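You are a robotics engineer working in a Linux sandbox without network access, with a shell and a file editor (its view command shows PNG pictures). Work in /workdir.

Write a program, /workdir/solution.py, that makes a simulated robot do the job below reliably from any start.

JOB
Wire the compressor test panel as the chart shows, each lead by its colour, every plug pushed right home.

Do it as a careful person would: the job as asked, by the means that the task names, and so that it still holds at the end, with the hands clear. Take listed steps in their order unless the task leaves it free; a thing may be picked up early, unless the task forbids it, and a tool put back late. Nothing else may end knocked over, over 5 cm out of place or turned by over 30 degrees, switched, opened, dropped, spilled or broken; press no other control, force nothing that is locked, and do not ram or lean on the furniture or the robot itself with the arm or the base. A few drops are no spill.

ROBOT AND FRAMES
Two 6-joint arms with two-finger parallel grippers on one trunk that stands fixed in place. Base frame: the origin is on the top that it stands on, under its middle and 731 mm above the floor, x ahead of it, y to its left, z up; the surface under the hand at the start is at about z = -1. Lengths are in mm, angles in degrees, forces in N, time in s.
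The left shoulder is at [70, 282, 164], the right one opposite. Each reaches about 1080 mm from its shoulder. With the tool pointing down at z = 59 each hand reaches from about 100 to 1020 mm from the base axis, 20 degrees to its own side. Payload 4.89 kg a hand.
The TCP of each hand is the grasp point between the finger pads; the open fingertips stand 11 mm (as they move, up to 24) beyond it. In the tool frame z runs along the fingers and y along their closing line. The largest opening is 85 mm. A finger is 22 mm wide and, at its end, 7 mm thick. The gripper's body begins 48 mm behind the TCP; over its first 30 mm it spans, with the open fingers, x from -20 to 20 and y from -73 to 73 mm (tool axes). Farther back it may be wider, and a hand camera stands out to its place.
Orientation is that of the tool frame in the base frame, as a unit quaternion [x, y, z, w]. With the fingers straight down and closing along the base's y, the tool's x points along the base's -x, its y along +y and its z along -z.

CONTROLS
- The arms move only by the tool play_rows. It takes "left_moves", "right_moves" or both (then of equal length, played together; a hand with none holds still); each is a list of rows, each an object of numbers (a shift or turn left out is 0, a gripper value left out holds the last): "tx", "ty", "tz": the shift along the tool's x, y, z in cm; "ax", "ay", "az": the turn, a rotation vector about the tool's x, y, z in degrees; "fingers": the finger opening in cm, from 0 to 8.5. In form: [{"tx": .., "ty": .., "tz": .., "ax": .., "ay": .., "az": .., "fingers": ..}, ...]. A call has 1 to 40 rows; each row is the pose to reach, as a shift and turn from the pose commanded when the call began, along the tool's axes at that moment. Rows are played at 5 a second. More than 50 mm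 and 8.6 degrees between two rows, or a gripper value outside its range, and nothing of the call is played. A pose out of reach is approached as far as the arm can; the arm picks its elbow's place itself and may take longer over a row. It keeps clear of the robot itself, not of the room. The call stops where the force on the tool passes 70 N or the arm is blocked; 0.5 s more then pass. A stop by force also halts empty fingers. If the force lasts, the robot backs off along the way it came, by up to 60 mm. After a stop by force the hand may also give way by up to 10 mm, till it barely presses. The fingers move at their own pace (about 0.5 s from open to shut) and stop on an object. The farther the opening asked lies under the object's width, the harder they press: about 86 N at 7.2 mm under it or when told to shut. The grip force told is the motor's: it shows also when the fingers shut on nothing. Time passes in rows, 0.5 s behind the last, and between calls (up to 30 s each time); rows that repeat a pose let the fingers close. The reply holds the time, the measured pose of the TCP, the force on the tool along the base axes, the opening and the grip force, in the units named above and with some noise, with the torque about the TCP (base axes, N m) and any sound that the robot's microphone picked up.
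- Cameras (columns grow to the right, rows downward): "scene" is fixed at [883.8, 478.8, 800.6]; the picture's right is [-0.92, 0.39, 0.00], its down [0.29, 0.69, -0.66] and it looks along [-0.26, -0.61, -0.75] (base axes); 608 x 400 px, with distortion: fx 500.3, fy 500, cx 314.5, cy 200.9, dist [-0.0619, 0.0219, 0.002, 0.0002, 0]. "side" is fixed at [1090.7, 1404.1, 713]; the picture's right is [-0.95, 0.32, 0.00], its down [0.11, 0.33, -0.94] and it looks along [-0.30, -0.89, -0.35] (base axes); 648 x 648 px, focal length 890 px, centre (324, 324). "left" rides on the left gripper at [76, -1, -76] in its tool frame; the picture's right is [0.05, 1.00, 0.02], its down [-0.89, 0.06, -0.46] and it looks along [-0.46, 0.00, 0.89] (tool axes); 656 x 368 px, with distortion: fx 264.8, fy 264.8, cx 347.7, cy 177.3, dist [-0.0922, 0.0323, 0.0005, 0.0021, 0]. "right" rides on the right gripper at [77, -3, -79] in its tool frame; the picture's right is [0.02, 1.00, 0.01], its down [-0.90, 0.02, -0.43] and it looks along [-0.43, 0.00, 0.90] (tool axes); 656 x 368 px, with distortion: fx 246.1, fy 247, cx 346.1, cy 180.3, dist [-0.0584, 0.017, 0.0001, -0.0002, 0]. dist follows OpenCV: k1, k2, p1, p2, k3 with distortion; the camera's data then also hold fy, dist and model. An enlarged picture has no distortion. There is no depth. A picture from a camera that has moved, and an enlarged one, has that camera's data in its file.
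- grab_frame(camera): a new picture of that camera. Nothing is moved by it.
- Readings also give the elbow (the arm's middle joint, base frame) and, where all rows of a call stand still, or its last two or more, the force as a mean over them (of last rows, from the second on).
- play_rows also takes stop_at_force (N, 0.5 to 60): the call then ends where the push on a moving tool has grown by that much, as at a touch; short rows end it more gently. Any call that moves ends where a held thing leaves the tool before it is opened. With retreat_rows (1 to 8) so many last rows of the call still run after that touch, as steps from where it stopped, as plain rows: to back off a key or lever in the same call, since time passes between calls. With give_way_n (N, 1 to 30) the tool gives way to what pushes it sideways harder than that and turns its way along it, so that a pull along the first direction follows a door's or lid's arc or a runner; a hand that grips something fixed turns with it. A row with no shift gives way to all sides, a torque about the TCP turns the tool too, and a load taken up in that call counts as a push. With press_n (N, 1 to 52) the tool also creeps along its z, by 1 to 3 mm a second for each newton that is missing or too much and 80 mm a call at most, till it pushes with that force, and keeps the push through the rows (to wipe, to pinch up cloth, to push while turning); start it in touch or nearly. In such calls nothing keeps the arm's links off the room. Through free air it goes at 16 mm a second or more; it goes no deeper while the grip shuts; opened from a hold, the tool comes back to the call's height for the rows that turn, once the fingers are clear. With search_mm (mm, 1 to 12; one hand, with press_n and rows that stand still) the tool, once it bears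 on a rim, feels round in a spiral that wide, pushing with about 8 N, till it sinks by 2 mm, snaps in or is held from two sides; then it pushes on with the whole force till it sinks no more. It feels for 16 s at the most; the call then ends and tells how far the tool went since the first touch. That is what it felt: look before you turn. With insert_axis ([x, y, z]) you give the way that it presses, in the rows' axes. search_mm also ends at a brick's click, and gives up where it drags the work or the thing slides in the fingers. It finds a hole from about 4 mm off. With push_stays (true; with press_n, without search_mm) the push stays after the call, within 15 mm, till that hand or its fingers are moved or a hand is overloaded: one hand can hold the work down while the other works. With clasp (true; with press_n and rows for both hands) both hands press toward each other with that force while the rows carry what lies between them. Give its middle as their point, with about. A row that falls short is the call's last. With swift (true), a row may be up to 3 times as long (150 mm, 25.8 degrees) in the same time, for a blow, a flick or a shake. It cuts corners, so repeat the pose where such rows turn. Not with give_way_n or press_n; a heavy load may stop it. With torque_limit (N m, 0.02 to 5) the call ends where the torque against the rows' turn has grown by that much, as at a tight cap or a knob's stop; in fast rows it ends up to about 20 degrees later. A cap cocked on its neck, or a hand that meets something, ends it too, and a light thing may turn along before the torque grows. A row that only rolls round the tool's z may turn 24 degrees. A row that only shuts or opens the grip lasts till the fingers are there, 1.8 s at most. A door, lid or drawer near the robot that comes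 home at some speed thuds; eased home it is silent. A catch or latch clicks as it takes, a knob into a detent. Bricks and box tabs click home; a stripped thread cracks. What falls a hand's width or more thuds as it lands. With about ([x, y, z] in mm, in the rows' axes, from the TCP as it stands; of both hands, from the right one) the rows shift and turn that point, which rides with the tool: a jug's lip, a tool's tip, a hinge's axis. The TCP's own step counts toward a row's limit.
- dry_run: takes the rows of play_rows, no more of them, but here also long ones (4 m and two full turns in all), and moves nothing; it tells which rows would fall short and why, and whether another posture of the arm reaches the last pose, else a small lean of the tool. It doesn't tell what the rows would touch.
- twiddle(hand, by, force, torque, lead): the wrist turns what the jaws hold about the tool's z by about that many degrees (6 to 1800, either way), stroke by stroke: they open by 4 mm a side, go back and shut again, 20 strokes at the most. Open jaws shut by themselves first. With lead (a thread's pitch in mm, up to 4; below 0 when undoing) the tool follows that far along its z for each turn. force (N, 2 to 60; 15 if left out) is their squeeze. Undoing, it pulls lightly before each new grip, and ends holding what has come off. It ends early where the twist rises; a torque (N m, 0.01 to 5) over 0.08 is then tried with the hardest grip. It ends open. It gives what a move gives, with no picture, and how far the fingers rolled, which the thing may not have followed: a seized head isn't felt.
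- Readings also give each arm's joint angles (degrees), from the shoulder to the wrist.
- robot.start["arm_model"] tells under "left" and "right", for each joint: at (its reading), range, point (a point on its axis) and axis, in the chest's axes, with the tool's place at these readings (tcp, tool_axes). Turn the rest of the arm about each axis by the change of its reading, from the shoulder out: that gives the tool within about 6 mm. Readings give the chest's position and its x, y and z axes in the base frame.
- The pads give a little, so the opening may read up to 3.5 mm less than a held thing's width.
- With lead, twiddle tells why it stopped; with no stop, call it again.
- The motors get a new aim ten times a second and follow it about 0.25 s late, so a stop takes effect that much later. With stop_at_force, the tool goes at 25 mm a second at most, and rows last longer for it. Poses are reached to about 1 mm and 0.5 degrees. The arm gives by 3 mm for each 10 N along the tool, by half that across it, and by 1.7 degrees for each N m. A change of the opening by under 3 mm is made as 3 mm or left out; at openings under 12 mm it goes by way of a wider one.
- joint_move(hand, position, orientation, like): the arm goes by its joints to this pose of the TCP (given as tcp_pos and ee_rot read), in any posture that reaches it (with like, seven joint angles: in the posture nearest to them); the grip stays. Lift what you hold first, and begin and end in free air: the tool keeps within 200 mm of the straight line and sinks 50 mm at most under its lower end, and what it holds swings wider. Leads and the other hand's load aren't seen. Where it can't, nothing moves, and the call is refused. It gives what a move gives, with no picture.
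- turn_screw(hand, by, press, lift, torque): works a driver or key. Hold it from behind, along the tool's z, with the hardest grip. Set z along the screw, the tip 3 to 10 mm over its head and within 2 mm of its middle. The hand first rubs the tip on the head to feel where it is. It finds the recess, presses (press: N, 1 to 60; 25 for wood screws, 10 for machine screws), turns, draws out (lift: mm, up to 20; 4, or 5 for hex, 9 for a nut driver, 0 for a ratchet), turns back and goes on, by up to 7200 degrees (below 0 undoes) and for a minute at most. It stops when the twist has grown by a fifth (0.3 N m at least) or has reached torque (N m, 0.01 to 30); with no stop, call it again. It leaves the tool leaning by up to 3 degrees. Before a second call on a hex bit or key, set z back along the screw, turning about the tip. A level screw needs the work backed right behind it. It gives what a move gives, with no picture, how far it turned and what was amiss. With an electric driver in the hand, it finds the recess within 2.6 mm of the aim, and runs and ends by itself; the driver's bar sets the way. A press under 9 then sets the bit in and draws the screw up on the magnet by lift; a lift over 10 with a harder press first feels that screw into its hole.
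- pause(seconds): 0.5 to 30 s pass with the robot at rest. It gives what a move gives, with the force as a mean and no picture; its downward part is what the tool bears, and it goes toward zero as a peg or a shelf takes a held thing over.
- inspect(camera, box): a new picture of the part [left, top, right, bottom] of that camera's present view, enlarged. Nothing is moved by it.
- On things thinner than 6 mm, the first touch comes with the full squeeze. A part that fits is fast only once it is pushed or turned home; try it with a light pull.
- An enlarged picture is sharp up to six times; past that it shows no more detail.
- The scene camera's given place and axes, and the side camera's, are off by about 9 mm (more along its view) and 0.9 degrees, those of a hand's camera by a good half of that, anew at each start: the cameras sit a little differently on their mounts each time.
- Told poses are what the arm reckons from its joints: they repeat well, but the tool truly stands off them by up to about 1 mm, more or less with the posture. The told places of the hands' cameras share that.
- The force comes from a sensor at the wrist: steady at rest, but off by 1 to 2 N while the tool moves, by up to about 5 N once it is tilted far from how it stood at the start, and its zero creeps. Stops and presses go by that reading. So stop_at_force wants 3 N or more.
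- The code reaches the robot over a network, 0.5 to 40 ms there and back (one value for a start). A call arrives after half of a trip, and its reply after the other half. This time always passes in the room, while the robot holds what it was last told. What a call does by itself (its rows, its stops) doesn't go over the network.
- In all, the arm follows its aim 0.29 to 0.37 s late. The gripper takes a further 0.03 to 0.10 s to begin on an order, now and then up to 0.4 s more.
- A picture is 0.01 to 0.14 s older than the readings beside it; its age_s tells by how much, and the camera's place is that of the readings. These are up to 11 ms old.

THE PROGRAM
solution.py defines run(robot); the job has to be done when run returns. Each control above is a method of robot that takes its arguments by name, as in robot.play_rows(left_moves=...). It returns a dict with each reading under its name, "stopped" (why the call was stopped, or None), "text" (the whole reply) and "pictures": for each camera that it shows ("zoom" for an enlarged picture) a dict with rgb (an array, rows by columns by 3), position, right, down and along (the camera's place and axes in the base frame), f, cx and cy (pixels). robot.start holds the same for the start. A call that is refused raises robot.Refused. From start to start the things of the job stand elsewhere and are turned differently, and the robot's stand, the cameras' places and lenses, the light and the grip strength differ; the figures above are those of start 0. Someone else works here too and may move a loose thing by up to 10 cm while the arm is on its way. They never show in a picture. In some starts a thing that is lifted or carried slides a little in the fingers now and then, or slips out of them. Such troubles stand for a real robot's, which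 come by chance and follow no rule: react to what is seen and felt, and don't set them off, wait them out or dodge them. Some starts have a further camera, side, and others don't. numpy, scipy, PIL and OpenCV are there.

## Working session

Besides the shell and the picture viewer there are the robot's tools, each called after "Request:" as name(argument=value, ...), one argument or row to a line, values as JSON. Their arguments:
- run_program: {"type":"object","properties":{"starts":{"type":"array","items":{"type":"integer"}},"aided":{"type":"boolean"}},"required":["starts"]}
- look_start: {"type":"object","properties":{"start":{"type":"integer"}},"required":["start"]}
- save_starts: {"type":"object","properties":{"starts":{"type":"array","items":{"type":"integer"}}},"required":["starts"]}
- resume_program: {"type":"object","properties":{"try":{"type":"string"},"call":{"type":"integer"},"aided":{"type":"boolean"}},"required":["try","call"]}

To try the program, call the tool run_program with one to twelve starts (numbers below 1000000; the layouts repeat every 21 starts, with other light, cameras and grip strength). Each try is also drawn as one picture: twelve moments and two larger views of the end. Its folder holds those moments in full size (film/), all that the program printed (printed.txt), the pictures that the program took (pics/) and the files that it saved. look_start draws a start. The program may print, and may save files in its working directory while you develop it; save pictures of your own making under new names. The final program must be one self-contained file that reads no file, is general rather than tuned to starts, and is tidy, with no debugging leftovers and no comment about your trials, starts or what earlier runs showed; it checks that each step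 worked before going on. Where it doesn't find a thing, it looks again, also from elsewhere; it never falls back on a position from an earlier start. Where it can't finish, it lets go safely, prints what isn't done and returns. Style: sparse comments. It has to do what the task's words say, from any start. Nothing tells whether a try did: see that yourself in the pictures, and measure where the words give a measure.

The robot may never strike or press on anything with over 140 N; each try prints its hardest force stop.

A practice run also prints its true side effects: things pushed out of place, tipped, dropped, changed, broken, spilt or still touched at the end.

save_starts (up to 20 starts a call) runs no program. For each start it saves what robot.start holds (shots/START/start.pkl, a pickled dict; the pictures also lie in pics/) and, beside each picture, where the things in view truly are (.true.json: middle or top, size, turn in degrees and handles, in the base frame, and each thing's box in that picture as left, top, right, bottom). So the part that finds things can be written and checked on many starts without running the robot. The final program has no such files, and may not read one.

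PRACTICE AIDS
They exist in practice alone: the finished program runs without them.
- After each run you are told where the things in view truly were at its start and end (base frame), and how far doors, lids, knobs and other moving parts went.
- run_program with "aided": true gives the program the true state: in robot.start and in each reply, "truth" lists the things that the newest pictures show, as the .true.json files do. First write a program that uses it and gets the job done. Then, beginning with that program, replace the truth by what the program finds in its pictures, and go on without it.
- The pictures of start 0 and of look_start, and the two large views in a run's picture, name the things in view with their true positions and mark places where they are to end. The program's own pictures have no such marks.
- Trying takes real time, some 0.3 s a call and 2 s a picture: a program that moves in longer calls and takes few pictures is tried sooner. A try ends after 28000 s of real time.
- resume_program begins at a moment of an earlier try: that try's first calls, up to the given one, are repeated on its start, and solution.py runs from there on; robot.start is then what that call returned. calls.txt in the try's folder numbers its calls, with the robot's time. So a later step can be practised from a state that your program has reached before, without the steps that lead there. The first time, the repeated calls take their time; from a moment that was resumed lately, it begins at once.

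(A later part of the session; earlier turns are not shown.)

```bash
cd /workdir && sed -n 1041,1560p solution.py
```

```text
READING = ((110, 150, 250), (-240, 40, 130), -160)
INKS = np.array([(-1, 0, -0.2), (-0.7, 1, 0.9), (-0.1, 0, 0.9), (-0.6, -0.9, -1), (0.3, 0, -0.2)])


def chart_corners(chart):
    return chart.drawn([ACROSS * y + CHART_DOWN * v for y in (-220, 220) for v in (-5, 150)])


def panel_corners(panel, low, high):
    return panel.drawn([(x, y, z) for x, z in ((-40, PANEL_TOP), (5, -12)) for y in (low, high)])


def locate_chart(pictures, panel):
    guesses = [Frame(panel.at([x, 0, 215]), panel.yaw + yaw)
               for x in range(-420, -140, 25) for yaw in range(-24, 25, 6)]
    _, chart = max((sweep(p, CHART_LABELS, guesses, 2.5, (220, 35)) for p in pictures),
                   key=lambda match: match[0])
    fits = [fit_frame([p], CHART_LABELS, chart, CHART_DOUBT, (22, 8)) for p in pictures]
    chart, agreeing = max(fits, key=lambda fit: fit[1])
    return chart if agreeing >= 6 else None


def locate_panel(pictures, guess, scales, angle, reach):
    guesses = [Frame(guess.origin, guess.yaw + yaw, scale)
               for yaw in np.arange(-angle, angle + 1, 1.5) for scale in scales]
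    score, panel = max((sweep(p, PANEL_LABELS, guesses, 1.3, (reach, reach)) for p in pictures),
                       key=lambda match: match[0])
    return panel if score > 0.25 else None


def wire_ink(picture, frame, terminal):
    """Colour of the wire under a terminal's dot against the paper; None if it is hidden."""
    middle = frame.drawn(ACROSS * SOCKET_Y[terminal] * CHART_PITCH + CHART_DOWN * 127)
    patch, seen = picture.sample(grid(middle, frame.axes @ ACROSS, frame.axes @ CHART_DOWN, 25, 45))
    profile = np.median(patch[-18:-4], 0)
    paper = np.linspace(profile[:4].mean(0), profile[-4:].mean(0), 25) + 1
    inks = profile / paper
    column = 8 + int(np.argmax(np.convolve(norm(inks - 1), np.ones(5), "same")[8:17]))
    dot = patch[3:11, column - 2:column + 3].mean((1, 2)).min() / paper.mean()
    even = norm(inks[np.abs(np.arange(25) - column) > 5] - 1).max() < 0.25
    return inks[column - 1:column + 2].mean(0) if seen.all() and even and dot < 0.8 else None


def read_chart(pictures, chart):
    """The colour of the wire that leaves each terminal, or None if unsure."""
    fits = [fit_frame([picture], CHART_LABELS, chart, CHART_DOUBT, (22, 6)) for picture in pictures]
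    wiring = []
    for terminal in range(len(TERMINALS)):
        inks = [wire_ink(picture, frame, terminal)
                for picture, (frame, agreeing) in zip(pictures, fits) if agreeing >= 6]
        tints = np.array([OPPONENT @ np.log(ink + 0.01) for ink in inks if ink is not None])
        if not len(tints):
            return None
        tint = np.average(tints, 0, norm(tints))
        wiring.append(COLOURS[norm(np.tanh(tint / [0.5, 0.3, 0.15]) - INKS).argmin()])
    return wiring if all(wiring.count(colour) in (0, 2) for colour in COLOURS) else None


def calibrate(rig, panel_views, chart_views):
    """Fit the panel, the chart and the cameras' mounts to pictures from several sides."""
    cameras = list(rig.fix)
    prior = np.r_[rig.panel.vector(), rig.chart.vector(), np.zeros(6 * len(cameras))]
    doubt = np.concatenate([PANEL_DOUBT, CHART_DOUBT]
                           + [MOUNT_DOUBT * (1 if camera in HANDS else 2) for camera in cameras])
    for reach, grain in ((18, 1.5), (14, 0.6), (7, 0.4), (4, 0.4)):
        marks = PANEL_LABELS + SOCKETS * (reach < 10)
        seen = [(0, sightings(p, marks, rig.panel, reach * (1 if p.camera in HANDS else 2)))
                for p in panel_views]
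        seen += [(1, sightings(p, CHART_LABELS, rig.chart, 5 + 1.7 * reach)) for p in chart_views]

        def residuals(v):
            frames, fix = (Frame.of(v[:5]), Frame.of(v[5:10])), dict(zip(cameras, v[10:].reshape(-1, 6)))
            offsets = np.concatenate([misses(s, frames[k], fix[s[0].camera]) / (1, 3)[k] for k, s in seen])
            return np.r_[np.arcsinh(offsets / grain), (v - prior) / doubt]

        start = np.concatenate([rig.panel.vector(), rig.chart.vector(), *rig.fix.values()])
        fit = least_squares(residuals, start, x_scale=doubt, max_nfev=40)
        rig.panel, rig.chart = Frame.of(fit.x[:5]), Frame.of(fit.x[5:10])
        for camera, fix in zip(cameras, fit.x[10:].reshape(-1, 6)):
            rig.fix[camera][:] = fix
    errors = {hand: np.concatenate([misses(s, rig.panel) for k, s in seen if not k and s[0].camera == hand])
              for hand in HANDS}
    return all(np.sum(norm(e.reshape(-1, 2)) < 1.2) >= max(16, 0.4 * len(e))
               and norm(rig.fix[hand] / MOUNT_DOUBT) < 6 for hand, e in errors.items())


def take_posts(rig, post, outward=None):
    """Bring both cameras near (eye, target, yaw), given in the panel's frame for the left one."""
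    chosen = {}
    shifts = np.array(list(itertools.product((0, -40, -80, -130, -180, 50), (0, -40, 40, 90, -90),
                                             (0, 50, 100), (0, 25, -25))))
    for hand in ("right", "left"):
        mirror = np.array([1, SIDE[hand], 1])
        (eye, target), yaw = post[:2] + ACROSS * (outward[hand] if outward else 0), post[2]
        poses = rig.camera_poses(hand, rig.panel.at((eye + shifts[:, :3]) * mirror),
                                 rig.panel.at((target + shifts[:, :3] * ACROSS / 2) * mirror),
                                 rig.panel.yaw + SIDE[hand] * (yaw + shifts[:, 3]))
        best, _ = rig.choose(hand, poses, norm(shifts * [0.2, 0.2, 0.2, 1.5]), chosen.values(), -10, 30)
        if best is None:
            raise Failed(f"no place to look from for the {hand} hand")
        chosen[hand] = poses[best]
    rig.travel({hand: [pose] for hand, pose in chosen.items()}, dict.fromkeys(HANDS, 0), rest=2)


def draw_back(rig):
    """Lift both hands toward their shoulders, which tips the arms away from the work."""
    rows = {}
    for hand in HANDS:
        pose = rig.aim[hand]
        out = pose[:2] - rig.arms[hand].base[:2]
        rise = max(380 - pose[2], 50)
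        back = unit(out) * np.clip(norm(out) - 420, 0, 150)
        rows[hand] = stepped(pose, [pose + np.r_[-back * 0.4, rise * 0.8, 0, 0, 0],
                                    pose + np.r_[-back, rise, 0, 0, 0]])
    rig.play(rows)


def first_bearings(rig):
    """Rough places of the panel and the chart, from the fixed cameras; returns the chart's pictures."""
    pictures = [rig.first["scene"]]
    for last_try in (False, True):
        if panel := find_board(pictures):
            rig.place_work(panel)
            guess = Frame(panel.at([-270, 0, 215]), panel.yaw, 1.5)
            views = [rig.shoot(camera, chart_corners(guess)) for camera in rig.fixed_cameras]
            rig.chart = locate_chart(views, panel)
            if rig.chart:
                return views
        if last_try:
            raise Failed("the panel and its chart were not found")
        draw_back(rig)
        pictures = [rig.shoot(camera) for camera in rig.first]


def get_bearings(rig):
    """Find the panel and the chart exactly, calibrate the cameras and read the chart."""
    chart_views = first_bearings(rig)
    for _ in range(2):
        panel_views = []
        for post in (OVERHEAD, ASIDE, FACING):
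            take_posts(rig, post)
            if post is OVERHEAD:
                wide = [rig.shoot(hand) for hand in HANDS]
                rig.place_work(locate_panel(wide, rig.panel, np.arange(1.0, 1.36, 0.025), 15, 110) or rig.panel)
            panel_views += [rig.shoot(hand, panel_corners(rig.panel, *SIDE[hand] * np.array(span)))
                            for hand in HANDS for span in ((15, 175), (-100, 40))]
        take_posts(rig, READING)
        panel_views.append(rig.shoot("scene", panel_corners(rig.panel, -200, 200)))
        fresh = [rig.shoot(camera, chart_corners(rig.chart)) for camera in ("scene", *HANDS)]
        rig.chart = locate_chart(fresh, rig.panel) or rig.chart
        calibrated = calibrate(rig, panel_views, fresh)
        wiring = read_chart(chart_views + fresh, rig.chart)
        if calibrated and wiring:
            rig.place_work(rig.panel)
            return wiring
    raise Failed("the chart could not be read" if calibrated else "the panel could not be measured")


# ------------------------------------------------------ poses for the work

PITCHES = (0, 8, -6, 16, -12, 24, -20, 32)
ROUGH_PITCHES = (-30, -40, 42)
DEPTH = 5.0
STANDOFF = 5.0
TRANSIT = 400.0
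TOUCHDOWN = np.array([(30, 0, TRANSIT), (30, 0, 330), (130, 0, 270), (130, 0, 160)])


def in_hand(scale, pitch):
    """Where a plug sits in the tool's frame when the hand is pitched toward its cable."""
    sin, cos = np.sin(np.radians(pitch)), np.cos(np.radians(pitch))
    way = np.array([cos, 0, sin])
    tip = (DEPTH - 11 * abs(sin)) / cos
    nose = 11 * cos + tip * sin + max(8 - pitch / 4, 4.5) if pitch >= 0 else 19 - pitch / 2.7
    ahead = nose - BODY * scale / 2 if pitch in PITCHES else 8 * np.sign(-pitch)
    return Plug(None, UP * (FINGERTIP - tip) + way * ahead, way)


def firmly(held, scale):
    """Whether enough of the plug's body lies between the pads for a push."""
    x, _, z = held.at(np.linspace(-0.5, 0.5, 21) * BODY * scale).T
    return np.mean((np.abs(x) < 11) & (z < FINGERTIP)) > 0.25


def raised(pose, height):
    return pose + [0, 0, height, 0, 0, 0]


def outward(panel, poses, by):
    return poses + np.r_[panel.axes @ OUT * by, 0, 0, 0]


def shifted(pose, along_tool):
    return pose + np.r_[tool_axes(pose) @ along_tool, 0, 0, 0]


def rocked(pose, pivot, angle):
    """The pose turned about the closing line through a point of the tool."""
    axes = tool_axes(pose) @ rot("y", angle)
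    return pose_of(shifted(pose, pivot)[:3] - axes @ pivot, axes)


def slope(way):
    return np.degrees(np.arcsin(way[2]))


def laid(rig, x, y, yaw=0):
    return Plug(None, lying_at(rig, x, y), rig.panel.axes @ rot("z", yaw) @ -OUT)


def seat(panel, socket):
    return Plug(None, panel.drawn([BODY / 2, SOCKET_Y[socket], 0]), -panel.axes @ OUT, 0.6)


def grasp_pose(plug, held, twist=0.0, roll=0.0, aside=0.0):
    """Tool poses that have the plug where held says, but for a twist, a roll and a shift aside."""
    heading = np.degrees(np.arctan2(-plug.way[1], -plug.way[0]))
    twist, roll, aside = (values[..., None] for values in np.broadcast_arrays(twist, roll, aside))
    axes = turn((heading + twist) * UP) @ turn(roll * OUT) @ DOWN @ rot("y", slope(plug.way) + slope(held.way))
    return pose_of(plug.centre - np.einsum("...ij,...j", axes, held.centre - ACROSS * aside), axes)


def socket_pose(panel, socket, held, gap, roll):
    """Tool pose with the held plug in line with the socket, its body gap short of the face."""
    axes = panel.axes @ rot("x", roll) @ DOWN @ rot("y", slope(held.way))
    centre = panel.at([gap + BODY * panel.scale / 2, SOCKET_Y[socket] * panel.scale, 0])
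    return pose_of(centre - axes @ held.centre, axes)


def ready_pose(panel, socket, held, roll):
    return shifted(socket_pose(panel, socket, held, 20, roll), -34 * UP)


def backing_poses(panel, socket):
    """Poses with the shut fingers against the panel's back behind the socket, and their costs."""
    roll, pitch, yaw, aside = np.array(list(itertools.product(
        range(-60, 61, 10), range(-32, 17, 8), range(-120, 121, 30), range(-24, 25, 8)))).T
    axes = turn(np.c_[roll, pitch, 0 * yaw]) @ turn(np.outer(yaw, UP)) @ DOWN
    outline = finger_outline(0)
    fingers, links = (outline[part] @ axes.transpose(0, 2, 1) for part in (outline[:, 2] > -12, outline[:, 2] < -12))
    places = np.outer(3 - FINGERTIP * axes[:, 2, 2], UP)
    foremost = np.where((fingers + places[:, None])[..., 2] < PANEL_TOP * panel.scale + 2, fingers[..., 0], -np.inf)
    touching = foremost > foremost.max(1, keepdims=True) - 1
    places[:, 1] = (SOCKET_Y[socket] + aside) * panel.scale - np.average(fingers[..., 1], 1, touching)
    block = np.abs(BLOCK_Y - SOCKET_Y[socket]).argmin()
    places[:, 0] = -BLOCK_DEPTH[block] * panel.scale - foremost.max(1)
    fits = ((np.abs(SOCKET_Y[socket] + aside - BLOCK_Y[block]) < BLOCK_HALF[block] - 6)
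            & (panel_distance(panel.at(places[:, None] + links), panel).min(1) > 1.5))
    costs = (0.1 * aside ** 2 + 2e-4 * aside ** 4 + 0.03 * (roll ** 2 + pitch ** 2) + 2 * np.maximum(pitch, 0)
             + 40 * axes[:, 0, 1] ** 2)
    return pose_of(panel.at(places), panel.axes @ axes)[fits], costs[fits]


def way_behind(panel, back):
    """Waypoints from over the panel down to just behind it."""
    return [outward(panel, raised(back, z), x) for x, z in ((8, 55), (-STANDOFF, 35), (-STANDOFF, 15), (-STANDOFF, 0))]


def fingers_at(pose, opening):
    return pose[:3] + finger_outline(opening) @ tool_axes(pose).T


def finger_room(panel, socket, held, roll):
    """How far the fingers are from the panel once the plug is home."""
    return panel_distance(fingers_at(socket_pose(panel, socket, held, 0, roll), GIRTH * panel.scale), panel).min()


def plan_push(rig, hand, socket, held, neighbours=(), failed=()):
    """Cost, the pushing hand's roll and the other hand's pose behind the panel for a socket."""
    panel, best = rig.panel, (np.inf, None, None)
    poses, costs = backing_poses(panel, socket)
    for pose in failed:
        costs += 300 * np.maximum(1 - norm((poses - pose) * [0.5, 0.5, 0.5, 0.5, 1, 1]) / 25, 0)
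    for roll in -SIDE[hand] * np.array([10, 0, 20, 30, 40, -10]):
        push = [socket_pose(panel, socket, held, gap, roll) for gap in (-2, 18)]
        push.append(ready_pose(panel, socket, held, roll))
        fingers = panel.local(fingers_at(push[0], GIRTH * panel.scale + 4))[:, 1:] / panel.scale
        squeeze = sum(max(7 - norm(fingers - [SOCKET_Y[k], 0]).min(), 0) for k in neighbours)
        own = (0.06 * roll ** 2 + 12 * squeeze ** 2 + crowding(rig.room(hand, push).min(), -1)
               + crowding(10 * finger_room(panel, socket, held, roll), 5))
        if own < best[0]:
            index, cost = rig.choose(OTHER[hand], outward(panel, poses, -STANDOFF), costs,
                                     outward(panel, push, -STANDOFF), -1, 3, best[0] - own, rise=35)
            if index is not None:
                best = (own + cost, roll, poses[index])
    return best


class Clutter:
    """What lies in the way of fingers that come down: known plugs, and edges in the views."""

    def __init__(self, views, heights, plugs, scale):
        self.views, self.heights = views, np.array(heights)
        along, radii = np.array([(17, 2), (14, 2), (8, 5.3), (4, 5), (0, 5), (-4, 5), (-8, 5.3),
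                                 (-14, 3), (-18, 2), (-22, 1.5), (-26, 1.5)]).T * scale
        self.balls = np.reshape([plug.at(along) for plug in plugs], (-1, 3))
        self.radii = np.tile(radii, len(plugs))

    def cost(self, pose, opening):
        soles = finger_soles(opening)
        points = pose[:3] + soles @ tool_axes(pose).T
        near = norm(self.balls - pose[:3]) < 80
        offsets = points[:, None] - self.balls[near]
        offsets[..., 2] = np.maximum(offsets[..., 2], 0)
        sunk = np.max(self.radii[near] + 2 - norm(offsets), initial=0)
        caught = np.all(np.abs((self.balls[near] - pose[:3]) @ tool_axes(pose)) < (12, opening / 2, 30), 1).any()
        columns = points[soles[:, 2] > 10, None] + self.heights[:, None] * UP
        return 14 * sunk ** 2 + 300 * caught + 3 * occupied(self.views, columns).max(1).sum()


def plan_grasp(rig, hand, thing, girth, pitch, clutter, failed, bound):
    """Cost, pose and opening of the freest grasp with this pitch, or None if it costs over bound."""
    turns = np.array(list(itertools.product(range(-40, 41, 10), (0, -8, 8))))
    gaps = np.array(list(itertools.product((4, 2.6, 1.5), repeat=2)))
    options, best = [], None
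    for back in (0, 4, -3):
        held = in_hand(rig.panel.scale, pitch)
        held.centre = held.at(back)
        poses = grasp_pose(thing, held, turns[:, :1], turns[:, 1:], (gaps[:, 1] - gaps[:, 0]) / 2)
        room = np.minimum(rig.room(hand, poses[:, 0]), rig.room(hand, raised(poses[:, 0], 45)))
        costs = 8 * abs(back) + np.abs(turns) @ [1.2, 9] + 0.03 * turns[:, 0] ** 2 + crowding(room, 3)
        costs = costs[:, None] + np.sum(40 / gaps ** 2, 1)
        for pose in failed:
            costs += 250 * np.maximum(1 - norm((poses - pose) * [1, 1, 1, 0.3, 0.3, 0.3]) / 25, 0)
        openings = girth * rig.panel.scale + 22 * np.tan(np.radians(np.abs(turns[:, :1]))) + gaps.sum(1)
        options += zip(costs.ravel(), poses.reshape(-1, 6), openings.ravel())
    for cost, pose, opening in sorted(options, key=lambda option: option[0])[:150]:
        if cost >= bound:
            break
        soles = pose[:3] + finger_soles(opening) @ tool_axes(pose).T
        lift = max(np.max(rig.ground(soles, 2.5) - soles[:, 2]) + 0.5, 0)
        pose = raised(pose, lift)
        cost += 2 * crowding(8 * panel_distance(fingers_at(pose, opening), rig.panel).min(), 8)
        cost += 15 * lift ** 2 if lift < 3 else np.inf
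        if cost < bound and (cost := cost + clutter.cost(pose, opening)) < bound:
            best, bound = (cost, pose, opening), cost - 5
    return best


def hover_poses(rig, hand, plug, grasp):
    """Two poses to look at the plug from: a little aside, and nearly straight above it."""
    options = np.array(list(itertools.product((-55, -25), (0, 55, -55), (-105, -140), *[range(-36, 37, 12)] * 2)))
    poses = np.c_[0 * options[:, :3], np.full(len(options), grasp[3]), options[:, 3:]]
    poses[:, :3] = plug.centre + np.einsum("nij,nj->ni", tool_axes(poses), options[:, :3])
    eyes = poses[:, :3] + tool_axes(poses) @ rig.mount[hand][0]
    costs = (options[:, :3] @ [1, 0, -1] + 0.1 * norm(options[:, 3:]) ** 2
             + np.maximum(40 - rig.panel.local(eyes)[:, 0], 0))
    above, _ = rig.choose(hand, poses, costs + 2 * np.abs(options[:, 1]), least=3)
    if above is None:
        raise Failed(f"no place to look at a {plug.colour} plug from")
    baseline = 200 * norm(np.cross(unit(eyes - plug.centre), unit(eyes[above] - plug.centre)))
    aside, _ = rig.choose(hand, poses, costs + 3 * np.abs(baseline - 55), least=3)
    return poses[aside], poses[above]


def carrying_poses(rig, hand, points):
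    """Poses that dangle a lead over points (x, y, height), leaning as the reach needs, and their costs."""
    leans = np.array(list(itertools.product(range(-45, 46, 15), (0, -15, -30))))
    axes = rig.panel.axes @ turn(leans[:, 1:] * ACROSS) @ turn(leans[:, :1] * OUT) @ DOWN
    offsets = pose_of((DEPTH - FINGERTIP) * axes[:, :, 2] + 0.7 * leans[:, 1:] * UP, axes)
    poses = np.concatenate([offsets + np.r_[lying_at(rig, x, y) + UP * z, 0, 0, 0] for x, y, z in points])
    room = np.minimum(rig.room(hand, poses), rig.room(hand, raised(poses, 20)))
    costs = crowding(room, 6).reshape(len(points), -1) + leans ** 2 @ [0.02, 0.08]
    return poses.reshape(*costs.shape, 6)[range(len(points)), costs.argmin(1)], costs.min(1)


def waiting_pose(rig, hand, goal, others):
    """A pose near goal that is clear of all the other hand's poses."""
    side, level = SIDE[hand], rig.panel.origin[2]
    poses = np.array([(x, side * y, level + z, *goal[3:] * [1, share, share]) for x, y, z, share in
                      itertools.product(range(200, 561, 60), range(-120, 601, 45), (145, 225, 325), (0, 1))])
    over_work = np.abs(rig.panel.local(poses[:, :3])[:, 1]) < 400
    poses = np.r_[[goal], poses[over_work | (poses[:, 2] > level + 300)]]
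    index, _ = rig.choose(hand, poses, 0.3 * norm(poses - goal), others, 4, 15)
    if index is None:
        raise Failed(f"no place to wait for the {hand} hand")
    return poses[index]


def elbow_room(rig, hand, poses):
    """Clearance of each pose from the other arm, once that is out of the way."""
    other = OTHER[hand]
    waits = np.array([(x, SIDE[other] * y, rig.panel.origin[2] + 325, 0, 0, 0)
                      for x in (260, 500) for y in (150, 375, 600)])
    return np.max([rig.apart(hand, poses, wait) for wait in waits[np.argsort(-rig.room(other, waits))[:4]]], 0) - 15


# ------------------------------------------------------- order of the work
# A lead is lifted clear by one plug, and its other plug is landed in a free lane: a strip
# in front of the panel, named by its y. Leads that a wired loop would cover are parked first.

Move = namedtuple("Move", "cost colour hand socket landing place")
LANES = np.arange(-380.0, 461.0, 10.0)
NEVER = 5000.0


def nearness(ys, span, margin):
    """1 within the span, falling to 0 at the margin outside it."""
    return np.clip(1 - np.maximum(min(span) - ys, ys - max(span)) / margin, 0, 1)


class Planner:
    def __init__(self, rig, wiring):
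        panel, held = rig.panel, in_hand(rig.panel.scale, 0)
        self.panel, self.ys = panel, SOCKET_Y * panel.scale
        self.sockets = {colour: [k for k, wire in enumerate(wiring) if wire == colour] for colour in COLOURS}
        spots = np.array([lying_at(rig, 95, y) for y in LANES])
        bases = np.min([norm((spots - arm.base)[:, :2]) for arm in rig.arms.values()], 0)
        self.ground = 140 * nearness(rig.off_board(spots), (-5, 20), 25) + 12 * np.maximum(195 - bases, 0)
        self.push, self.lay, self.take, self.land = {}, {}, {}, {}
        for hand in HANDS:
            grasps = np.array([[grasp_pose(laid(rig, x, y + dy, yaw), held) for y in LANES]
                               for x, dy, yaw in ((80, 0, 0), *itertools.product((70, 115), (-25, 25), (-40, 40)))])
            rooms = np.array([np.minimum(rig.room(hand, poses), elbow_room(rig, hand, poses)) for poses in grasps])
            poses, costs = carrying_poses(rig, hand, np.concatenate([TOUCHDOWN + y * ACROSS for y in LANES]))
            costs += crowding(elbow_room(rig, hand, poses), 6)
            self.land[hand] = np.minimum(costs.reshape(len(LANES), -1).max(1), NEVER)
            self.lay[hand] = np.minimum(crowding(rooms[0], 6), NEVER)
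            self.take[hand] = 500 * np.mean(rooms < 3, 0)
            self.push[hand] = np.minimum([plan_push(rig, hand, k, held)[0] for k in range(len(wiring))], NEVER)

    def span(self, colour):
        return self.ys[self.sockets[colour]]

    def blocked(self, colour, loops, leads):
        return (self.ground + sum(800 * nearness(LANES, self.span(other), 85) ** 2 for other in loops)
                + sum(300 * nearness(LANES, ys, 60) ** 2 for other, ys in leads.items() if other != colour))

    def beside(self, first, second):
        """How ill each lane suits a plug that is bound for second while its mate is in first."""
        away = (LANES - self.ys[first]) * np.sign(second - first)
        return (400 * nearness(away, (-20, 20), 55) + 60 * (away < 0) + 0.2 * np.abs(away)
                + 0.1 * np.maximum(np.abs(away) - 230, 0) ** 2
                + np.min([self.take[hand] + self.lay[hand] / 10 + self.push[hand][second] for hand in HANDS], 0))

    def wirings(self, colour, blocked):
        moves = []
        for first, second in itertools.permutations(self.sockets[colour]):
            suits = blocked + self.beside(first, second)
            for hand in HANDS:
                costs = suits + self.land[hand] + self.push[hand][first]
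                moves.append(Move(costs.min(), colour, hand, first, *[LANES[costs.argmin()]] * 2))
        return moves

    def parkings(self, colour, blocked):
        later = np.min([self.lay[hand] + self.take[hand] / 4 + self.push[hand][self.sockets[colour]].min()
                        for hand in HANDS], 0)
        moves = []
        for hand, step in itertools.product(HANDS, (-50, 50)):
            costs = (300 + self.lay[hand] + later - later.min() + blocked - 0.1 * np.abs(LANES)
                     + np.interp(LANES + step, LANES, self.land[hand] + blocked, NEVER, NEVER))
            moves.append(Move(costs.min(), colour, hand, None, LANES[costs.argmin()] + step, LANES[costs.argmin()]))
        return moves

    def finishings(self, colour, socket, loops, leads):
        """Ways to go on with a lead that has one plug in."""
        first, = set(self.sockets[colour]) - {socket}
        suits, moves = self.blocked(colour, loops, leads) + self.beside(first, socket), []
        for hand in HANDS:
            costs = suits + self.lay[hand]
            moves += [Move(self.push[hand][socket], colour, hand, socket, None, LANES[costs.argmin()]),
                      Move(300 + costs.min(), colour, hand, None, None, LANES[costs.argmin()])]
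        return moves

    def rehearse(self, order, loops, leads):
        """The choice of moves at each step when the leads are wired in this order, with the step's cost."""
        def cheapest(moves):
            takes = {hand: np.interp(leads[moves[0].colour], LANES, self.take[hand]).min() for hand in HANDS}
            return min((move._replace(cost=move.cost + takes[move.hand]) for move in moves), key=lambda m: m.cost)

        leads = dict(leads)
        for index, colour in enumerate(order):
            for later in range(len(order) - 1, index, -1):
                other = order[later]
                if nearness(leads[other], self.span(colour), 30).any():
                    moves = self.parkings(other, self.blocked(other, (*loops, *order[:later]), leads))
                    move = cheapest(moves)
                    leads[other] = np.array([move.place, move.landing])
                    yield move.cost, moves
            blocked = self.blocked(colour, (*loops, *order[:index]), leads)
            moves = self.wirings(colour, blocked)
            least = min(move.cost for move in moves)
            moves += [move._replace(cost=move.cost + least) for move in self.parkings(colour, blocked)]
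            yield cheapest(moves).cost, moves
            del leads[colour]

    def openings(self, loops, leads, misses):
        """The ways to begin the best order of work."""
        best = (np.inf, [])
        for order in itertools.permutations(leads):
            total, first = 0, None
            for cost, moves in self.rehearse(order, loops, leads):
                total += cost if first else cost + 150 * misses[moves[0].colour] ** 2
                first = first or moves
                if total >= best[0]:
                    break
            else:
                best = (total, first)
        return best[1]


# ------------------------------------------------------------------ the job

Grasp = namedtuple("Grasp", "cost move plug thing pose opening")
LOOKOUTS = (OVERHEAD, ((150, 200, 300), (110, 170, -35), -30), ((170, 90, 200), (60, 60, -35), -150))
GIVE, HARDEST_PUSH = 0.3, 56.0
ROCKING = (0, -2.5, 0, 2.5, 0, -1, 0)
HOME_GAP = 2.0
MOST_MOVES, MOST_SETBACKS, MOST_REPUSHES = 60, 12, 6


class Job:
    def __init__(self, rig, wiring):
        self.rig, self.wiring, self.scale = rig, wiring, rig.panel.scale
        self.planner, self.pushes = Planner(rig, wiring), {}
        self.gaps, self.home = {}, set()
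        self.loose, self.views, self.lanes = [], [], [0]
        self.mirages, self.bad_grasps, self.bad_backs = [], [], []
        self.misses, self.repushes = Counter(), Counter()
        self.tangle = None
```

```bash
cd /workdir && sed -n 1561,2081p solution.py
```

```text
    def open_sockets(self, colour):
        return [k for k in self.planner.sockets[colour] if k not in self.gaps]

    def across(self, points):
        return self.rig.panel.local(points)[..., 1]

    def work(self):
        setbacks = 0
        for _ in range(MOST_MOVES):
            self.tangle = None
            try:
                self.survey()
                half_in = [k for k in self.gaps.keys() - self.home if self.repushes[k] < MOST_REPUSHES]
                if half_in:
                    self.push_again(half_in[0])
                elif self.loose:
                    self.fetch(self.next_moves())
                else:
                    return
                setbacks = 0
            except Failed as problem:
                setbacks += 1
                if setbacks > MOST_SETBACKS:
                    raise
                print("Trying again:", problem)
                let_go(self.rig)

    # looking

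    def survey(self):
        """Look from above, and from elsewhere while plugs are missing."""
        rig, self.views, confirmed = self.rig, [], set()
        extent = {hand: max(SIDE[hand] * y for y in self.lanes) for hand in HANDS}
        for post in LOOKOUTS:
            usual = post is OVERHEAD
            take_posts(rig, post, {hand: np.clip(extent[hand] - 290, 0, 150) * usual for hand in HANDS})
            if any(holds(rig, hand) for hand in HANDS):
                raise Failed("a lead is still in the fingers")
            strips = [(hand, ys) for hand in HANDS for ys in ((-70, 270), (-270, 70), (190, 520))
                      if ys[0] < 0 or not usual or extent[hand] > 230]
            regions = [rig.panel.at([(x, SIDE[hand] * y, -35) for x in (-45, 190 if usual else 280) for y in ys])
                       for hand, ys in strips]
            pictures = [rig.shoot(hand, region) for (hand, _), region in zip(strips, regions)]
            if usual:
                self.follow_panel(pictures)
            self.views += [View(p, region.mean(0), self.scale) for p, region in zip(pictures, regions)]
            confirmed |= {socket for socket in range(len(TERMINALS))
                          if socket not in confirmed and self.check_socket(socket, post is LOOKOUTS[-1])}
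            if self.count_plugs() and confirmed >= self.gaps.keys():
                break
        self.lanes = [0] + [self.across(plug.centre) for plug in self.loose]

    def follow_panel(self, pictures):
        rig = self.rig
        panel, agreeing = fit_frame(pictures, PANEL_LABELS, rig.panel, SLIDE_DOUBT, (12, 4))
        if agreeing < 10:
            wide = [rig.shoot(hand) for hand in HANDS]
            guess = locate_panel(wide, rig.panel, [self.scale], 51, 170) or rig.panel
            panel, agreeing = fit_frame(pictures + wide, PANEL_LABELS, guess, SLIDE_DOUBT, (12, 4))
        if agreeing < 5:
            raise Failed("the panel was lost from sight")
        rig.panel = panel
        if norm((panel.vector() - self.planner.panel.vector()) * [1, 1, 1, 3, 0]) > 8:
            self.planner, self.pushes = Planner(rig, self.wiring), {}

    def check_socket(self, socket, last_look):
        """Note how far a plug stands out of the socket; True if one sits there as it was left."""
        plug, gap = seated_plug(self.views, self.rig.panel, socket)
        # Cables may hide a plug that is home, but it cannot leave without a pop.
        least = 0.1 if socket in self.home and not any("pop" in sound for sound in self.rig.sounds) else 0.25
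        if plug.score > least if socket in self.gaps else plug.score > 0.45 and plug.colour == self.wiring[socket]:
            self.gaps[socket] = gap
            if gap < HOME_GAP or socket not in self.home:
                return True
        elif last_look:
            self.gaps.pop(socket, None)
        if last_look:
            self.home.discard(socket)
        return False

    def count_plugs(self):
        """Keep the best seen loose plugs of each colour; True if each open lead shows one clearly."""
        found = find_plugs(self.views, self.rig, self.seats())
        for plug in found:
            plug.score -= sum(doubt for p, doubt in self.mirages if p.colour == plug.colour and overlap(p, plug))
        found = sorted((plug for plug in found if plug.score > 0.27), key=lambda plug: -plug.score)
        self.loose, clear = [], True
        for colour in filter(self.open_sockets, COLOURS):
            ends = [plug for plug in found if plug.colour == colour][:len(self.open_sockets(colour))]
            self.loose += ends[:1] + [plug for plug in ends[1:]
                                      if plug.score > min(0.35 + norm(plug.centre - ends[0].centre) / 700, 0.62)]
            clear &= bool(ends) and ends[0].score > 0.55
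        return clear

    def seats(self):
        return [seat(self.rig.panel, socket) for socket in self.gaps]

    def clutter(self, plug, close_views=None):
        others = [other for other in self.loose if other is not plug] + self.seats()
        heights = np.arange(2, 42, 3) if close_views else [2]
        return Clutter(close_views or self.views, heights, others, self.scale)

    # choosing

    def loops(self):
        return [colour for colour in set(self.wiring) if not self.open_sockets(colour)]

    def next_moves(self):
        """The moves worth making with the lead whose turn it is."""
        leads = {}
        for plug in self.loose:
            leads[plug.colour] = np.append(leads.get(plug.colour, []), self.across(plug.centre))
        fresh = {colour: ys for colour, ys in leads.items() if len(self.open_sockets(colour)) == 2}
        begun = min(leads.keys() - fresh.keys(), key=self.misses.__getitem__, default=None)
        if begun and (self.misses[begun] < 5 or not fresh):
            return self.planner.finishings(begun, *self.open_sockets(begun), self.loops(), leads)
        return self.planner.openings(set(self.wiring) - fresh.keys(), fresh, self.misses)

    def push_cost(self, move, pitch):
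        key = (move.hand, move.socket, pitch)
        if key not in self.pushes:
            self.pushes[key] = plan_push(self.rig, move.hand, move.socket, in_hand(self.scale, pitch))[0]
        return max(self.pushes[key] - self.planner.push[move.hand][move.socket], 0)

    def before_seat(self, thing):
        """Near 1 where the cable of a seated plug is likely to pass."""
        return sum(nearness(self.across(thing.centre), [self.planner.ys[socket]], 22) for socket in self.gaps)

    def choose_grasp(self, moves, plugs):
        """The best move with its grasp; plugs are (plug, pieces of its cable, clutter)."""
        options = []
        for move, (plug, cable, clutter) in itertools.product(moves, plugs):
            ways = [(0, plug, pitch) for pitch in PITCHES]
            if move.socket is None:
                ways += [(0, plug, pitch) for pitch in ROUGH_PITCHES]
                ways += [(120 + 400 * (self.before_seat(piece) + 1 - piece.score), piece, pitch)
                         for piece in cable for pitch in (0, -20)]
            options += [(move.cost + extra + 0.06 * pitch ** 2 - 2 * min(pitch, 0) + 500 * max(0.75 - plug.score, 0),
                         move, plug, thing, pitch, clutter) for extra, thing, pitch in ways]
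        best, known = Grasp(NEVER, *[None] * 5), {}
        for cost, move, plug, thing, pitch, clutter in sorted(options, key=lambda option: option[0]):
            if cost + 15 > best.cost:
                break
            if (key := (move.hand, thing, pitch)) not in known:
                known[key] = plan_grasp(self.rig, move.hand, thing, GIRTH if thing is plug else CORD + 3, pitch,
                                        clutter, self.bad_grasps, best.cost - cost)
            if known[key] and (cost := cost + known[key][0]) < best.cost:
                cost += 0 if move.socket is None or pitch == 0 else self.push_cost(move, pitch)
                if cost < best.cost:
                    best = Grasp(cost, move, plug, thing, *known[key][1:])
        if best.move is None:
            raise Failed(f"the {moves[0].colour} lead is out of reach")
        return best

    def free_spot(self, hand, held, x, move):
        """Tool pose that lays what is held down in the open, about x from the panel in the move's lane."""
        rig, y, poses, costs = self.rig, move.place, [], []
        mates = {} if move.landing is None else {held.colour: [move.landing]}
        blocked = self.planner.blocked(None, self.loops(), mates)
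        clutter = Clutter(self.views, [2], [p for p in self.loose if p.colour != held.colour], self.scale)
        for dx, dy, yaw, tilt in itertools.product((0, 25, -20, 55), range(-90, 91, 15), (0, -25, 25),
                                                   {0, abs(round(slope(held.way)))}):
            pose = grasp_pose(laid(rig, x + dx, y + dy, yaw), in_hand(self.scale, 0) if tilt else held)
            poses.append(raised(pose, tilt / 6))
            costs.append(3 * abs(dy) + abs(dx) + abs(yaw) + 6 * tilt + clutter.cost(pose, 20) / 2
                         + np.interp(y + dy, LANES, blocked, NEVER, NEVER))
        index, _ = rig.choose(hand, poses, np.array(costs), least=3)
        if index is None:
            raise Failed("no place to lay a plug down")
        return poses[index]

    # handling

    def fetch(self, moves):
        rig, colour = self.rig, moves[0].colour
        self.misses[colour] += 1
        ends = [plug for plug in self.loose if plug.colour == colour]
        first = self.choose_grasp(moves, [(plug, guess_cable(rig, plug), self.clutter(plug)) for plug in ends])
        hand = first.move.hand
        views = self.look_closer(hand, first.plug, first.pose)
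        plug = close_plug(views, rig, first.plug, self.seats())
        if plug.score < np.interp(self.misses[colour], (1, 4), (0.45, 0.3)):
            self.mirages.append((first.plug, min(0.5 - plug.score, 0.22)))
            raise Failed(f"a {colour} plug is not where it was seen")
        cable = trace_cable(views, plug, self.scale)[1:]
        for piece in cable:
            piece.centre = np.maximum(lowered(rig, piece.centre), piece.centre - 14 * UP)
        grasp = self.choose_grasp([move for move in moves if move.hand == hand],
                                  [(plug, cable, self.clutter(first.plug, views))])
        move = grasp.move
        self.bad_grasps.append(grasp.pose)
        held = self.grip(hand, grasp)
        self.lanes += [move.place, move.landing or 0]
        if grasp.thing is not plug or self.entangled([plug, *ends]):
            self.tangle = rig.aim[hand]
        if move.landing is not None:
            mate = next((end for end in ends if end is not first.plug), plug)
            shorter = norm(grasp.thing.centre - plug.centre) + 0.7 * slope(held.way)
            self.hoist(hand, mate, move.landing, shorter)
        if move.socket is not None and self.wire(hand, held, move.socket):
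            self.misses, self.bad_grasps = Counter(), []
        else:
            self.lay_down(hand, self.free_spot(hand, held, 80 + norm(grasp.thing.centre - plug.centre), move))
            self.misses[colour] -= 0.7

    def entangled(self, plugs):
        ys = self.across(np.concatenate([plug.at(np.array([0, -60])) for plug in plugs]))
        spans = [self.planner.span(colour) for colour in self.loops()] + [[self.planner.ys[k]] for k in self.gaps]
        return any(nearness(ys, span, 15).any() for span in spans)

    def travel(self, hand, ways, fingers, **options):
        """Move the hands; a lead that was taken from a tangle is pulled gently, and brought back if it holds fast."""
        rig, tangle = self.rig, self.tangle
        if tangle is None:
            return rig.travel(ways, fingers, **options)
        if rig.travel(ways, fingers, stop_at_force=min(5 + sum(self.misses.values()), 10), **options):
            self.check_hold(hand)
            rig.travel({hand: [raised(tangle, np.clip(rig.aim[hand][2] - tangle[2] - 10, 1, 25))]}, carrying=hand)
            raise Failed("a lead is caught")
        return None

    def approach(self, hand, way, then=(), fingers=None, standby=None, **options):
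        """Take one hand along a way while the other gives it room, also for the poses that follow."""
        rig, other = self.rig, OTHER[hand]
        wait = waiting_pose(rig, other, rig.aim[other] if standby is None else standby,
                            [*way[::-1 - len(way) // 6], *then])
        self.travel(hand, {hand: way, other: [wait]}, None if fingers is None else {hand: fingers}, **options)

    def look_closer(self, hand, plug, grasp):
        rig = self.rig
        aside, above = hover_poses(rig, hand, plug, grasp)
        region = plug.at(-15) + 58 * np.array([OUT, -OUT, ACROSS, -ACROSS]) @ rot("z", grasp[3]).T
        standby = np.array([260, -SIDE[hand] * 330, rig.panel.origin[2] + 225, 0, 0, 0])
        self.approach(hand, [aside], [above, grasp], 0, standby, rest=2)
        pictures = [rig.shoot(hand, region)]
        rig.travel({hand: [above]})
        pictures.append(rig.shoot(hand, region))
        return [View(picture, plug.centre, self.scale) for picture in pictures]

    def grip(self, hand, grasp):
        """Shut the fingers on the plug or its cable; returns that in the tool's frame."""
        rig, (*_, plug, thing, pose, opening) = self.rig, grasp
        self.approach(hand, [raised(pose, 70), raised(pose, 45)], [pose], opening, carrying=hand)
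        rig.settle(hand)
        stopped = rig.move(hand, *[raised(pose, height) for height in (12, 9, 6, 3, 0)], stride=5, stop_at_force=8)
        short = rig.measured(hand)[2] - pose[2]
        landed = stopped or rig.force(hand)[2] > 3
        # Pads that shut above a plug's middle ride up on it.
        too_high = stopped and short > 2.2 and thing is plug and self.misses[plug.colour] < 4
        if short < (4 if landed else 12) and not too_high:
            rig.move(hand, raised(pose, short + 0.3 if landed else 0), fingers=0, rest=1)
            width = rig.opening(hand) / self.scale
            if abs(width - GIRTH) < 1.1 if thing is plug else 0.2 * CORD < width < 1.6 * CORD:
                here = rig.measured(hand)
                centre, way = np.array([thing.centre - here[:3], thing.way]) @ tool_axes(here) * [1, 0, 1]
                return Plug(plug.colour, centre, unit(way))
            rig.move(hand, raised(rig.measured(hand), 0.5), fingers=opening + 3, rest=1)
        rig.move(hand, raised(pose, 60), stride=5, stop_at_force=8)
        raise Failed(f"the fingers did not get hold of the {plug.colour} lead")

    def check_hold(self, hand):
        if not holds(self.rig, hand):
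            raise Failed("a lead slipped out of the fingers")

    def lift_toward(self, hand, goal):
        """Waypoints that take a held plug up and clear of the panel."""
        rig, here = self.rig, self.rig.aim[hand]
        up = raised(here, max(rig.panel.origin[2] + 50 - here[2], 0))
        out = up + np.r_[rig.panel.axes @ OUT * max(60 - rig.panel.local(up[:3])[0], 0), 0, 0, 0]
        options = out + np.outer((0, 0.15, 0.3, 0.6), rig.unwound(hand, goal) - out)
        return [here + (up - here) * 0.4, options[np.argmax(rig.room(hand, options) > 3)]]

    def hoist(self, hand, mate, lane, shorter):
        """Lift the held lead clear of the others and land its free plug in the lane."""
        rig = self.rig
        x, y, _ = rig.panel.local(mate.centre)
        for nearer in np.linspace(y, lane, 6):
            points = [(np.clip(x - 20, 40, 110), nearer, z) for z in (290, TRANSIT)] + list(TOUCHDOWN + lane * ACROSS)
            poses, costs = carrying_poses(rig, hand, points - shorter * UP)
            if np.isfinite(costs).all():
                break
        else:
            raise Failed(f"the {mate.colour} lead cannot be lifted clear")
        poses = rig.unwound(hand, poses)
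        lift = self.lift_toward(hand, poses[0])
        way = np.r_[lift, stepped(lift[-1], poses[:1], 35), stepped(poses[0], poses[1:2], 14)]
        self.approach(hand, way, carrying=hand, rest=0, steady=True)
        self.check_hold(hand)
        self.tangle = None
        for way in (stepped(poses[1], poses[2:3], 35), stepped(poses[2], poses[3:], 20)):
            self.approach(hand, way, poses[2:], carrying=hand, rest=0, steady=True)
            self.check_hold(hand)

    def lay_down(self, hand, pose):
        rig = self.rig
        self.approach(hand, self.lift_toward(hand, raised(pose, 60)) + [raised(pose, 60), raised(pose, 14)],
                      [pose], carrying=hand, rest=0)
        self.check_hold(hand)
        rig.move(hand, pose, stride=3.5, stop_at_force=5)
        self.lanes.append(self.across(pose[:3]))
        let_go(rig)

    def push_plan(self, hand, socket, held):
        return plan_push(self.rig, hand, socket, held, self.gaps.keys() & {socket - 1, socket + 1}, self.bad_backs)

    def back_panel(self, hand, way, back, fingers=None):
        """Take the hand along its way, while the other one comes down behind the panel and touches it."""
        rig, other = self.rig, OTHER[hand]
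        over, *down = way_behind(rig.panel, back)
        wait = waiting_pose(rig, other, raised(over, 55), way)
        rig.cramped = False
        stopped = self.travel(hand, {hand: way, other: [wait] * (len(way) - 1) + [over]},
                              {other: 0, **(fingers or {})}, rest=0, carrying=hand)
        if not (stopped or rig.cramped):
            landing = stepped(down[0], down[1:] + [outward(rig.panel, back, -2), back], 7)
            stopped = rig.travel({other: [down[0], *landing]}, carrying=hand) or rig.cramped
            if not stopped and norm((rig.measured(other) - back)[:3]) < 5 and rig.force(other)[2] < 9:
                return True
            rig.move(other, down[0], over, stride=15)
        self.avoid(back)
        return False

    def avoid(self, back):
        """Give up a pose behind the panel, and see whether the chart was nudged on the way there."""
        rig = self.rig
        self.bad_backs.append(back)
        picture = rig.shoot("scene", chart_corners(rig.chart))
        chart, agreeing = fit_frame([picture], CHART_LABELS, rig.chart, SLIDE_DOUBT, (22, 8))
        if agreeing >= 6 and norm(chart_corners(chart) - chart_corners(rig.chart)).max() > 5:
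            rig.chart = chart

    def wire(self, hand, held, socket):
        """Carry the plug to its socket and push it in; False if it is still in the fingers."""
        rig, other, rises = self.rig, OTHER[hand], itertools.cycle((0, -1.5, 1.5))
        for attempt in range(4):
            _, roll, back = self.push_plan(hand, socket, held)
            if back is None or rig.opening(hand) < 0.8 * GIRTH * self.scale:
                break
            ready = ready_pose(rig.panel, socket, held, roll)
            backed = self.back_panel(hand, ([] if attempt else self.lift_toward(hand, ready)) + [ready], back)
            self.check_hold(hand)
            if not backed:
                continue
            seen, panel = self.look_at_held(hand, held), self.panel_near(hand, socket)
            held = seen if seen.score > 0.52 else held
            pose = socket_pose(rig.panel, socket, held, 0, roll)
            has_room = min(finger_room(rig.panel, socket, held, roll) - 0.3, rig.room(hand, pose)[0] + 4,
                           rig.apart(hand, pose, back)[0]) > 0
            if panel and held is seen and has_room and firmly(held, self.scale):
                if self.insert(hand, panel, socket, held, roll, next(rises)):
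                    self.gaps[socket] = 0
                    self.release(hand, back)
                    return True
            if rig.cramped:
                self.avoid(back)
            rig.travel({hand: [ready], other: way_behind(rig.panel, back)[::-1]}, rest=0)
            if not firmly(held, self.scale):
                break
        self.planner.push[hand][socket] += 100
        return False

    def look_at_held(self, hand, held):
        here = self.rig.measured(hand)
        centre = here[:3] + tool_axes(here) @ held.centre
        picture = self.rig.shoot(hand, centre + np.array([(34, 15, 0), (-34, -15, 0)]) @ tool_axes(here).T)
        seen = held_plug(View(picture, centre, self.scale), here, held)
        return seen

    def panel_near(self, hand, socket):
        """The panel as the hand's camera sees it from close by, or None."""
        rig = self.rig
        picture = rig.shoot(hand, panel_corners(rig.panel, SOCKET_Y[socket] - 60, SOCKET_Y[socket] + 60))
        panel, agreeing = fit_frame([picture], PANEL_LABELS, rig.panel, [8, 8, 0.05, 1.5, 0.0003], (9,))
        return panel if agreeing >= 2 else None

    def insert(self, hand, panel, socket, held, roll, rise):
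        """True if the plug has snapped home, or at least sticks in the socket."""
        rig, other = self.rig, OTHER[hand]
        back, idle = rig.aim[other], rig.force(hand)
        far, near, home = (raised(socket_pose(panel, socket, held, gap, roll), rise)
                           for gap in (17, PIN * self.scale + 4, 0))
        rig.move(hand, far, near, stride=20)
        self.check_hold(hand)
        if norm(rig.force(hand) - idle) < 5:
            rig.settle(hand)
        self.push(hand, socket, held, home, 2.5, idle)
        if socket in self.home:
            return True
        rig.slide({hand: [outward(panel, rig.measured(hand), 4)], other: [back]}, 4)
        if (rig.force(hand) - idle) @ panel.axes @ OUT < -6:
            return True
        rig.move(hand, near, far, stride=6)
        return False

    def push(self, hand, socket, held, home, first, idle):
        """Squeeze plug and panel between the hands till the plug snaps home.

        A plug that is askew or pressed sideways jams, so the hand rocks it and gives way to the sides.
        """
        rig, other, heard = self.rig, OTHER[hand], len(self.rig.sounds)
        axes, back, rest = rig.panel.axes, rig.aim[other], rig.measured(other)
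        pin = held.at((BODY / 2 + PIN) * self.scale)
        offset, brace, rocking = OUT * first, 1, [0]

        def shift(which, start, point):
            return (shifted(rig.measured(which), point) - shifted(start, point))[:3] @ axes @ OUT

        for _ in range(14):
            pose = home + np.r_[axes @ offset, 0, 0, 0]
            stopped = rig.slide({hand: [rocked(pose, pin, angle) for angle in rocking],
                                 other: [outward(rig.panel, back, brace)] * len(rocking)}, 2.5)
            gap = shift(hand, home, held.centre) - shift(other, rest, UP * (FINGERTIP - 5))
            force, backing = (rig.force(hand) - idle) @ axes, -rig.force(other) @ axes @ OUT
            load = max(norm(rig.force(either)) for either in HANDS)
            if any("snap" in sound for sound in rig.sounds[heard:]):
                self.home.add(socket)
                return
            jammed = force[0] > np.interp(gap, (3.5, 4, 8), (70, 36, 18))
            if stopped or rig.cramped or jammed or load > HARDEST_PUSH or gap < -6:
                return
            step = np.clip(0.12 * (HARDEST_PUSH + 4 - load), 0.8, 4)
            offset = offset - step * (OUT + 0.2 * UP) + np.clip(GIVE * force, -2, 2) * [0, 1, 1]
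            brace += 0.8 * step + np.clip(0.2 * (force[0] - backing - 3), -1.5, 1.5)
            rocking = ROCKING if force[0] > 22 else [0]

    def release(self, hand, back):
        """Ease the squeeze, open the fingers and lift both hands."""
        rig, other = self.rig, OTHER[hand]
        over, *down = way_behind(rig.panel, outward(rig.panel, back, 2))
        for _ in range(3):
            here, there = rig.measured(hand), rig.measured(other)
            if not rig.play({hand: [(rig.aim[hand] + here) / 2] + [here] * 4,
                             other: [(rig.aim[other] + there) / 2, there, rig.unwound(other, down[-1])]},
                            {hand: np.array([0, 0, 0, 1, 1]) * (GIRTH * self.scale + 5)}):
                break
        if holds(rig, hand):
            rig.move(hand, rig.measured(hand), fingers=GIRTH * self.scale + 9, rest=3)
        if holds(rig, hand):
            raise Failed("the fingers did not let go of a plug")
        away = shifted(here, [-3, 0, -35])
        ends = np.array([shifted(here, [-x, 0, -z]) for z in (80, 55) for x in (8, 30, 55)] + [away])
        room = np.minimum(rig.room(hand, ends), rig.apart(hand, ends, over))
        rig.travel({hand: [away, ends[np.argmax(np.minimum(room, 8))]], other: [down[0], over]}, rest=0)

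    def push_again(self, socket):
        """Push home a plug that is only partly in; every other time by its shoulder, where it cannot slide."""
        rig, gap, by_shoulder = self.rig, self.gaps[socket], self.repushes[socket] % 2
        self.repushes[socket] += 1
        grips = [in_hand(self.scale, pitch) for pitch in (0, 16)]
        if by_shoulder:
            grips = [Plug(None, grips[0].at(BODY * self.scale - 6), grips[0].way)]
        plans = [(*self.push_plan(hand, socket, held), hand, held) for hand in HANDS for held in grips]
        _, roll, back, hand, held = min(plans, key=lambda plan: plan[0])
        if back is None:
            raise Failed(f"terminal {TERMINALS[socket]} is out of reach")
        pose = socket_pose(rig.panel, socket, held, gap, roll)
        way = [shifted(pose, -80 * UP), shifted(pose, -30 * UP)]
        if not self.back_panel(hand, way, back, {hand: GIRTH * self.scale + 6}):
            raise Failed("the panel could not be backed")
        rig.settle(hand)
        idle = rig.force(hand)
        if not rig.move(hand, pose, stride=5, stop_at_force=8):
            rig.move(hand, pose, fingers=0, rest=1)
            if rig.opening(hand) > 0.5 * CORD * self.scale:
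                self.push(hand, socket, held, socket_pose(rig.panel, socket, held, 0, roll), gap - 4, idle)
                if self.repushes[socket] > 1 and gap < 0.5 and norm(rig.force(hand)) > 0.8 * HARDEST_PUSH:
                    self.home.add(socket)
        self.release(hand, back)


def holds(rig, hand):
    return rig.opening(hand) > 0.7 and rig.state[hand + "_gripper_force"] > 10


def let_go(rig):
    """Set down what a hand holds, and lift the hands off the work."""
    for hand in HANDS:
        if holds(rig, hand):
            here = rig.measured(hand)
            if here[2] > rig.panel.origin[2] + 5:
                lowest = lowered(rig, here[:3])[2] + FINGERTIP - DEPTH
                rig.move(hand, raised(here, lowest - here[2]), stride=5, stop_at_force=6)
                here = rig.measured(hand)
            # A plug that its cable pulls aside wedges between fingers that are only just open.
            widths = rig.opening(hand) + np.array([34, 24, 14, 6])
            free = [panel_distance(here[:3] + finger_outline(width) @ tool_axes(here).T, rig.panel).min() > 2
                    for width in widths]
            rig.play({hand: [raised(here, height) for height in (0, 0, 1, 3, 5, 8, 12, 18, 26)]},
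                     {hand: np.minimum(padded(widths[::-1], 9), widths[np.argmax(free) if any(free) else -1])})
    rig.play({hand: stepped(pose, [raised(pose, max(rig.panel.origin[2] + 70 - pose[2], 25))])
              for hand, pose in rig.aim.items()})


def withdraw(rig):
    """Leave both hands high over the work, as far from the chart as they can be."""
    chosen = {}
    for hand in ("right", "left"):
        poses = np.array([(x, SIDE[hand] * y, rig.panel.origin[2] + z, 0, 0, 0) for x, y, z in
                          itertools.product(range(250, 551, 50), range(0, 401, 50), (220, 280, 340))])
        costs = 0.05 * norm(poses - rig.aim[hand]) - np.minimum(rig.room(hand, poses), 90)
        index, _ = rig.choose(hand, poses, costs, chosen.values(), -10, 40)
        chosen[hand] = rig.aim[hand] if index is None else poses[index]
    rig.travel({hand: [pose] for hand, pose in chosen.items()}, dict.fromkeys(HANDS, 60), rest=2)


def run(robot):
    rig, job = Rig(robot), None
    try:
        job = Job(rig, get_bearings(rig))
        job.work()
    except (Failed, robot.Refused) as problem:
        print("Stopped:", problem)
    try:
        if job:
            let_go(rig)
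            withdraw(rig)
    except (Failed, robot.Refused) as problem:
        print("The hands could not be drawn back:", problem)
    undone = [name for socket, name in enumerate(TERMINALS) if not job or socket not in job.home]
    print("Not wired: " + ", ".join(undone) if undone else "All plugs are home.")
```

```bash
cd /workdir && grep -n "def look_at_held" -A8 src/80_job.py && grep -n "raised" src/30_arm.py
```

```text
402:    def look_at_held(self, hand, held):
403-        here = self.rig.measured(hand)
404-        centre = here[:3] + tool_axes(here) @ held.centre
405-        picture = self.rig.shoot(hand, centre + np.array([(34, 15, 0), (-34, -15, 0)]) @ tool_axes(here).T)
406-        seen = held_plug(View(picture, centre, self.scale), here, held)
407-        dump('held', views=[picture], held=held, hand=hand)  #D
408-        log('  held', seen.score, seen.centre - held.centre, slope(seen.way) - slope(held.way), here[3:].astype(int))  #D
409-        return seen
410-
59:        raised = np.arctan2(rise, run) + np.arccos(np.clip(bend, -1, 1))
60:        upper = self.upper * (np.cos(raised)[:, None] * ahead + np.sin(raised)[:, None] * UP)
81:                     & (radius > self.wrist_in + 90) & (raised < np.radians(140)))
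```

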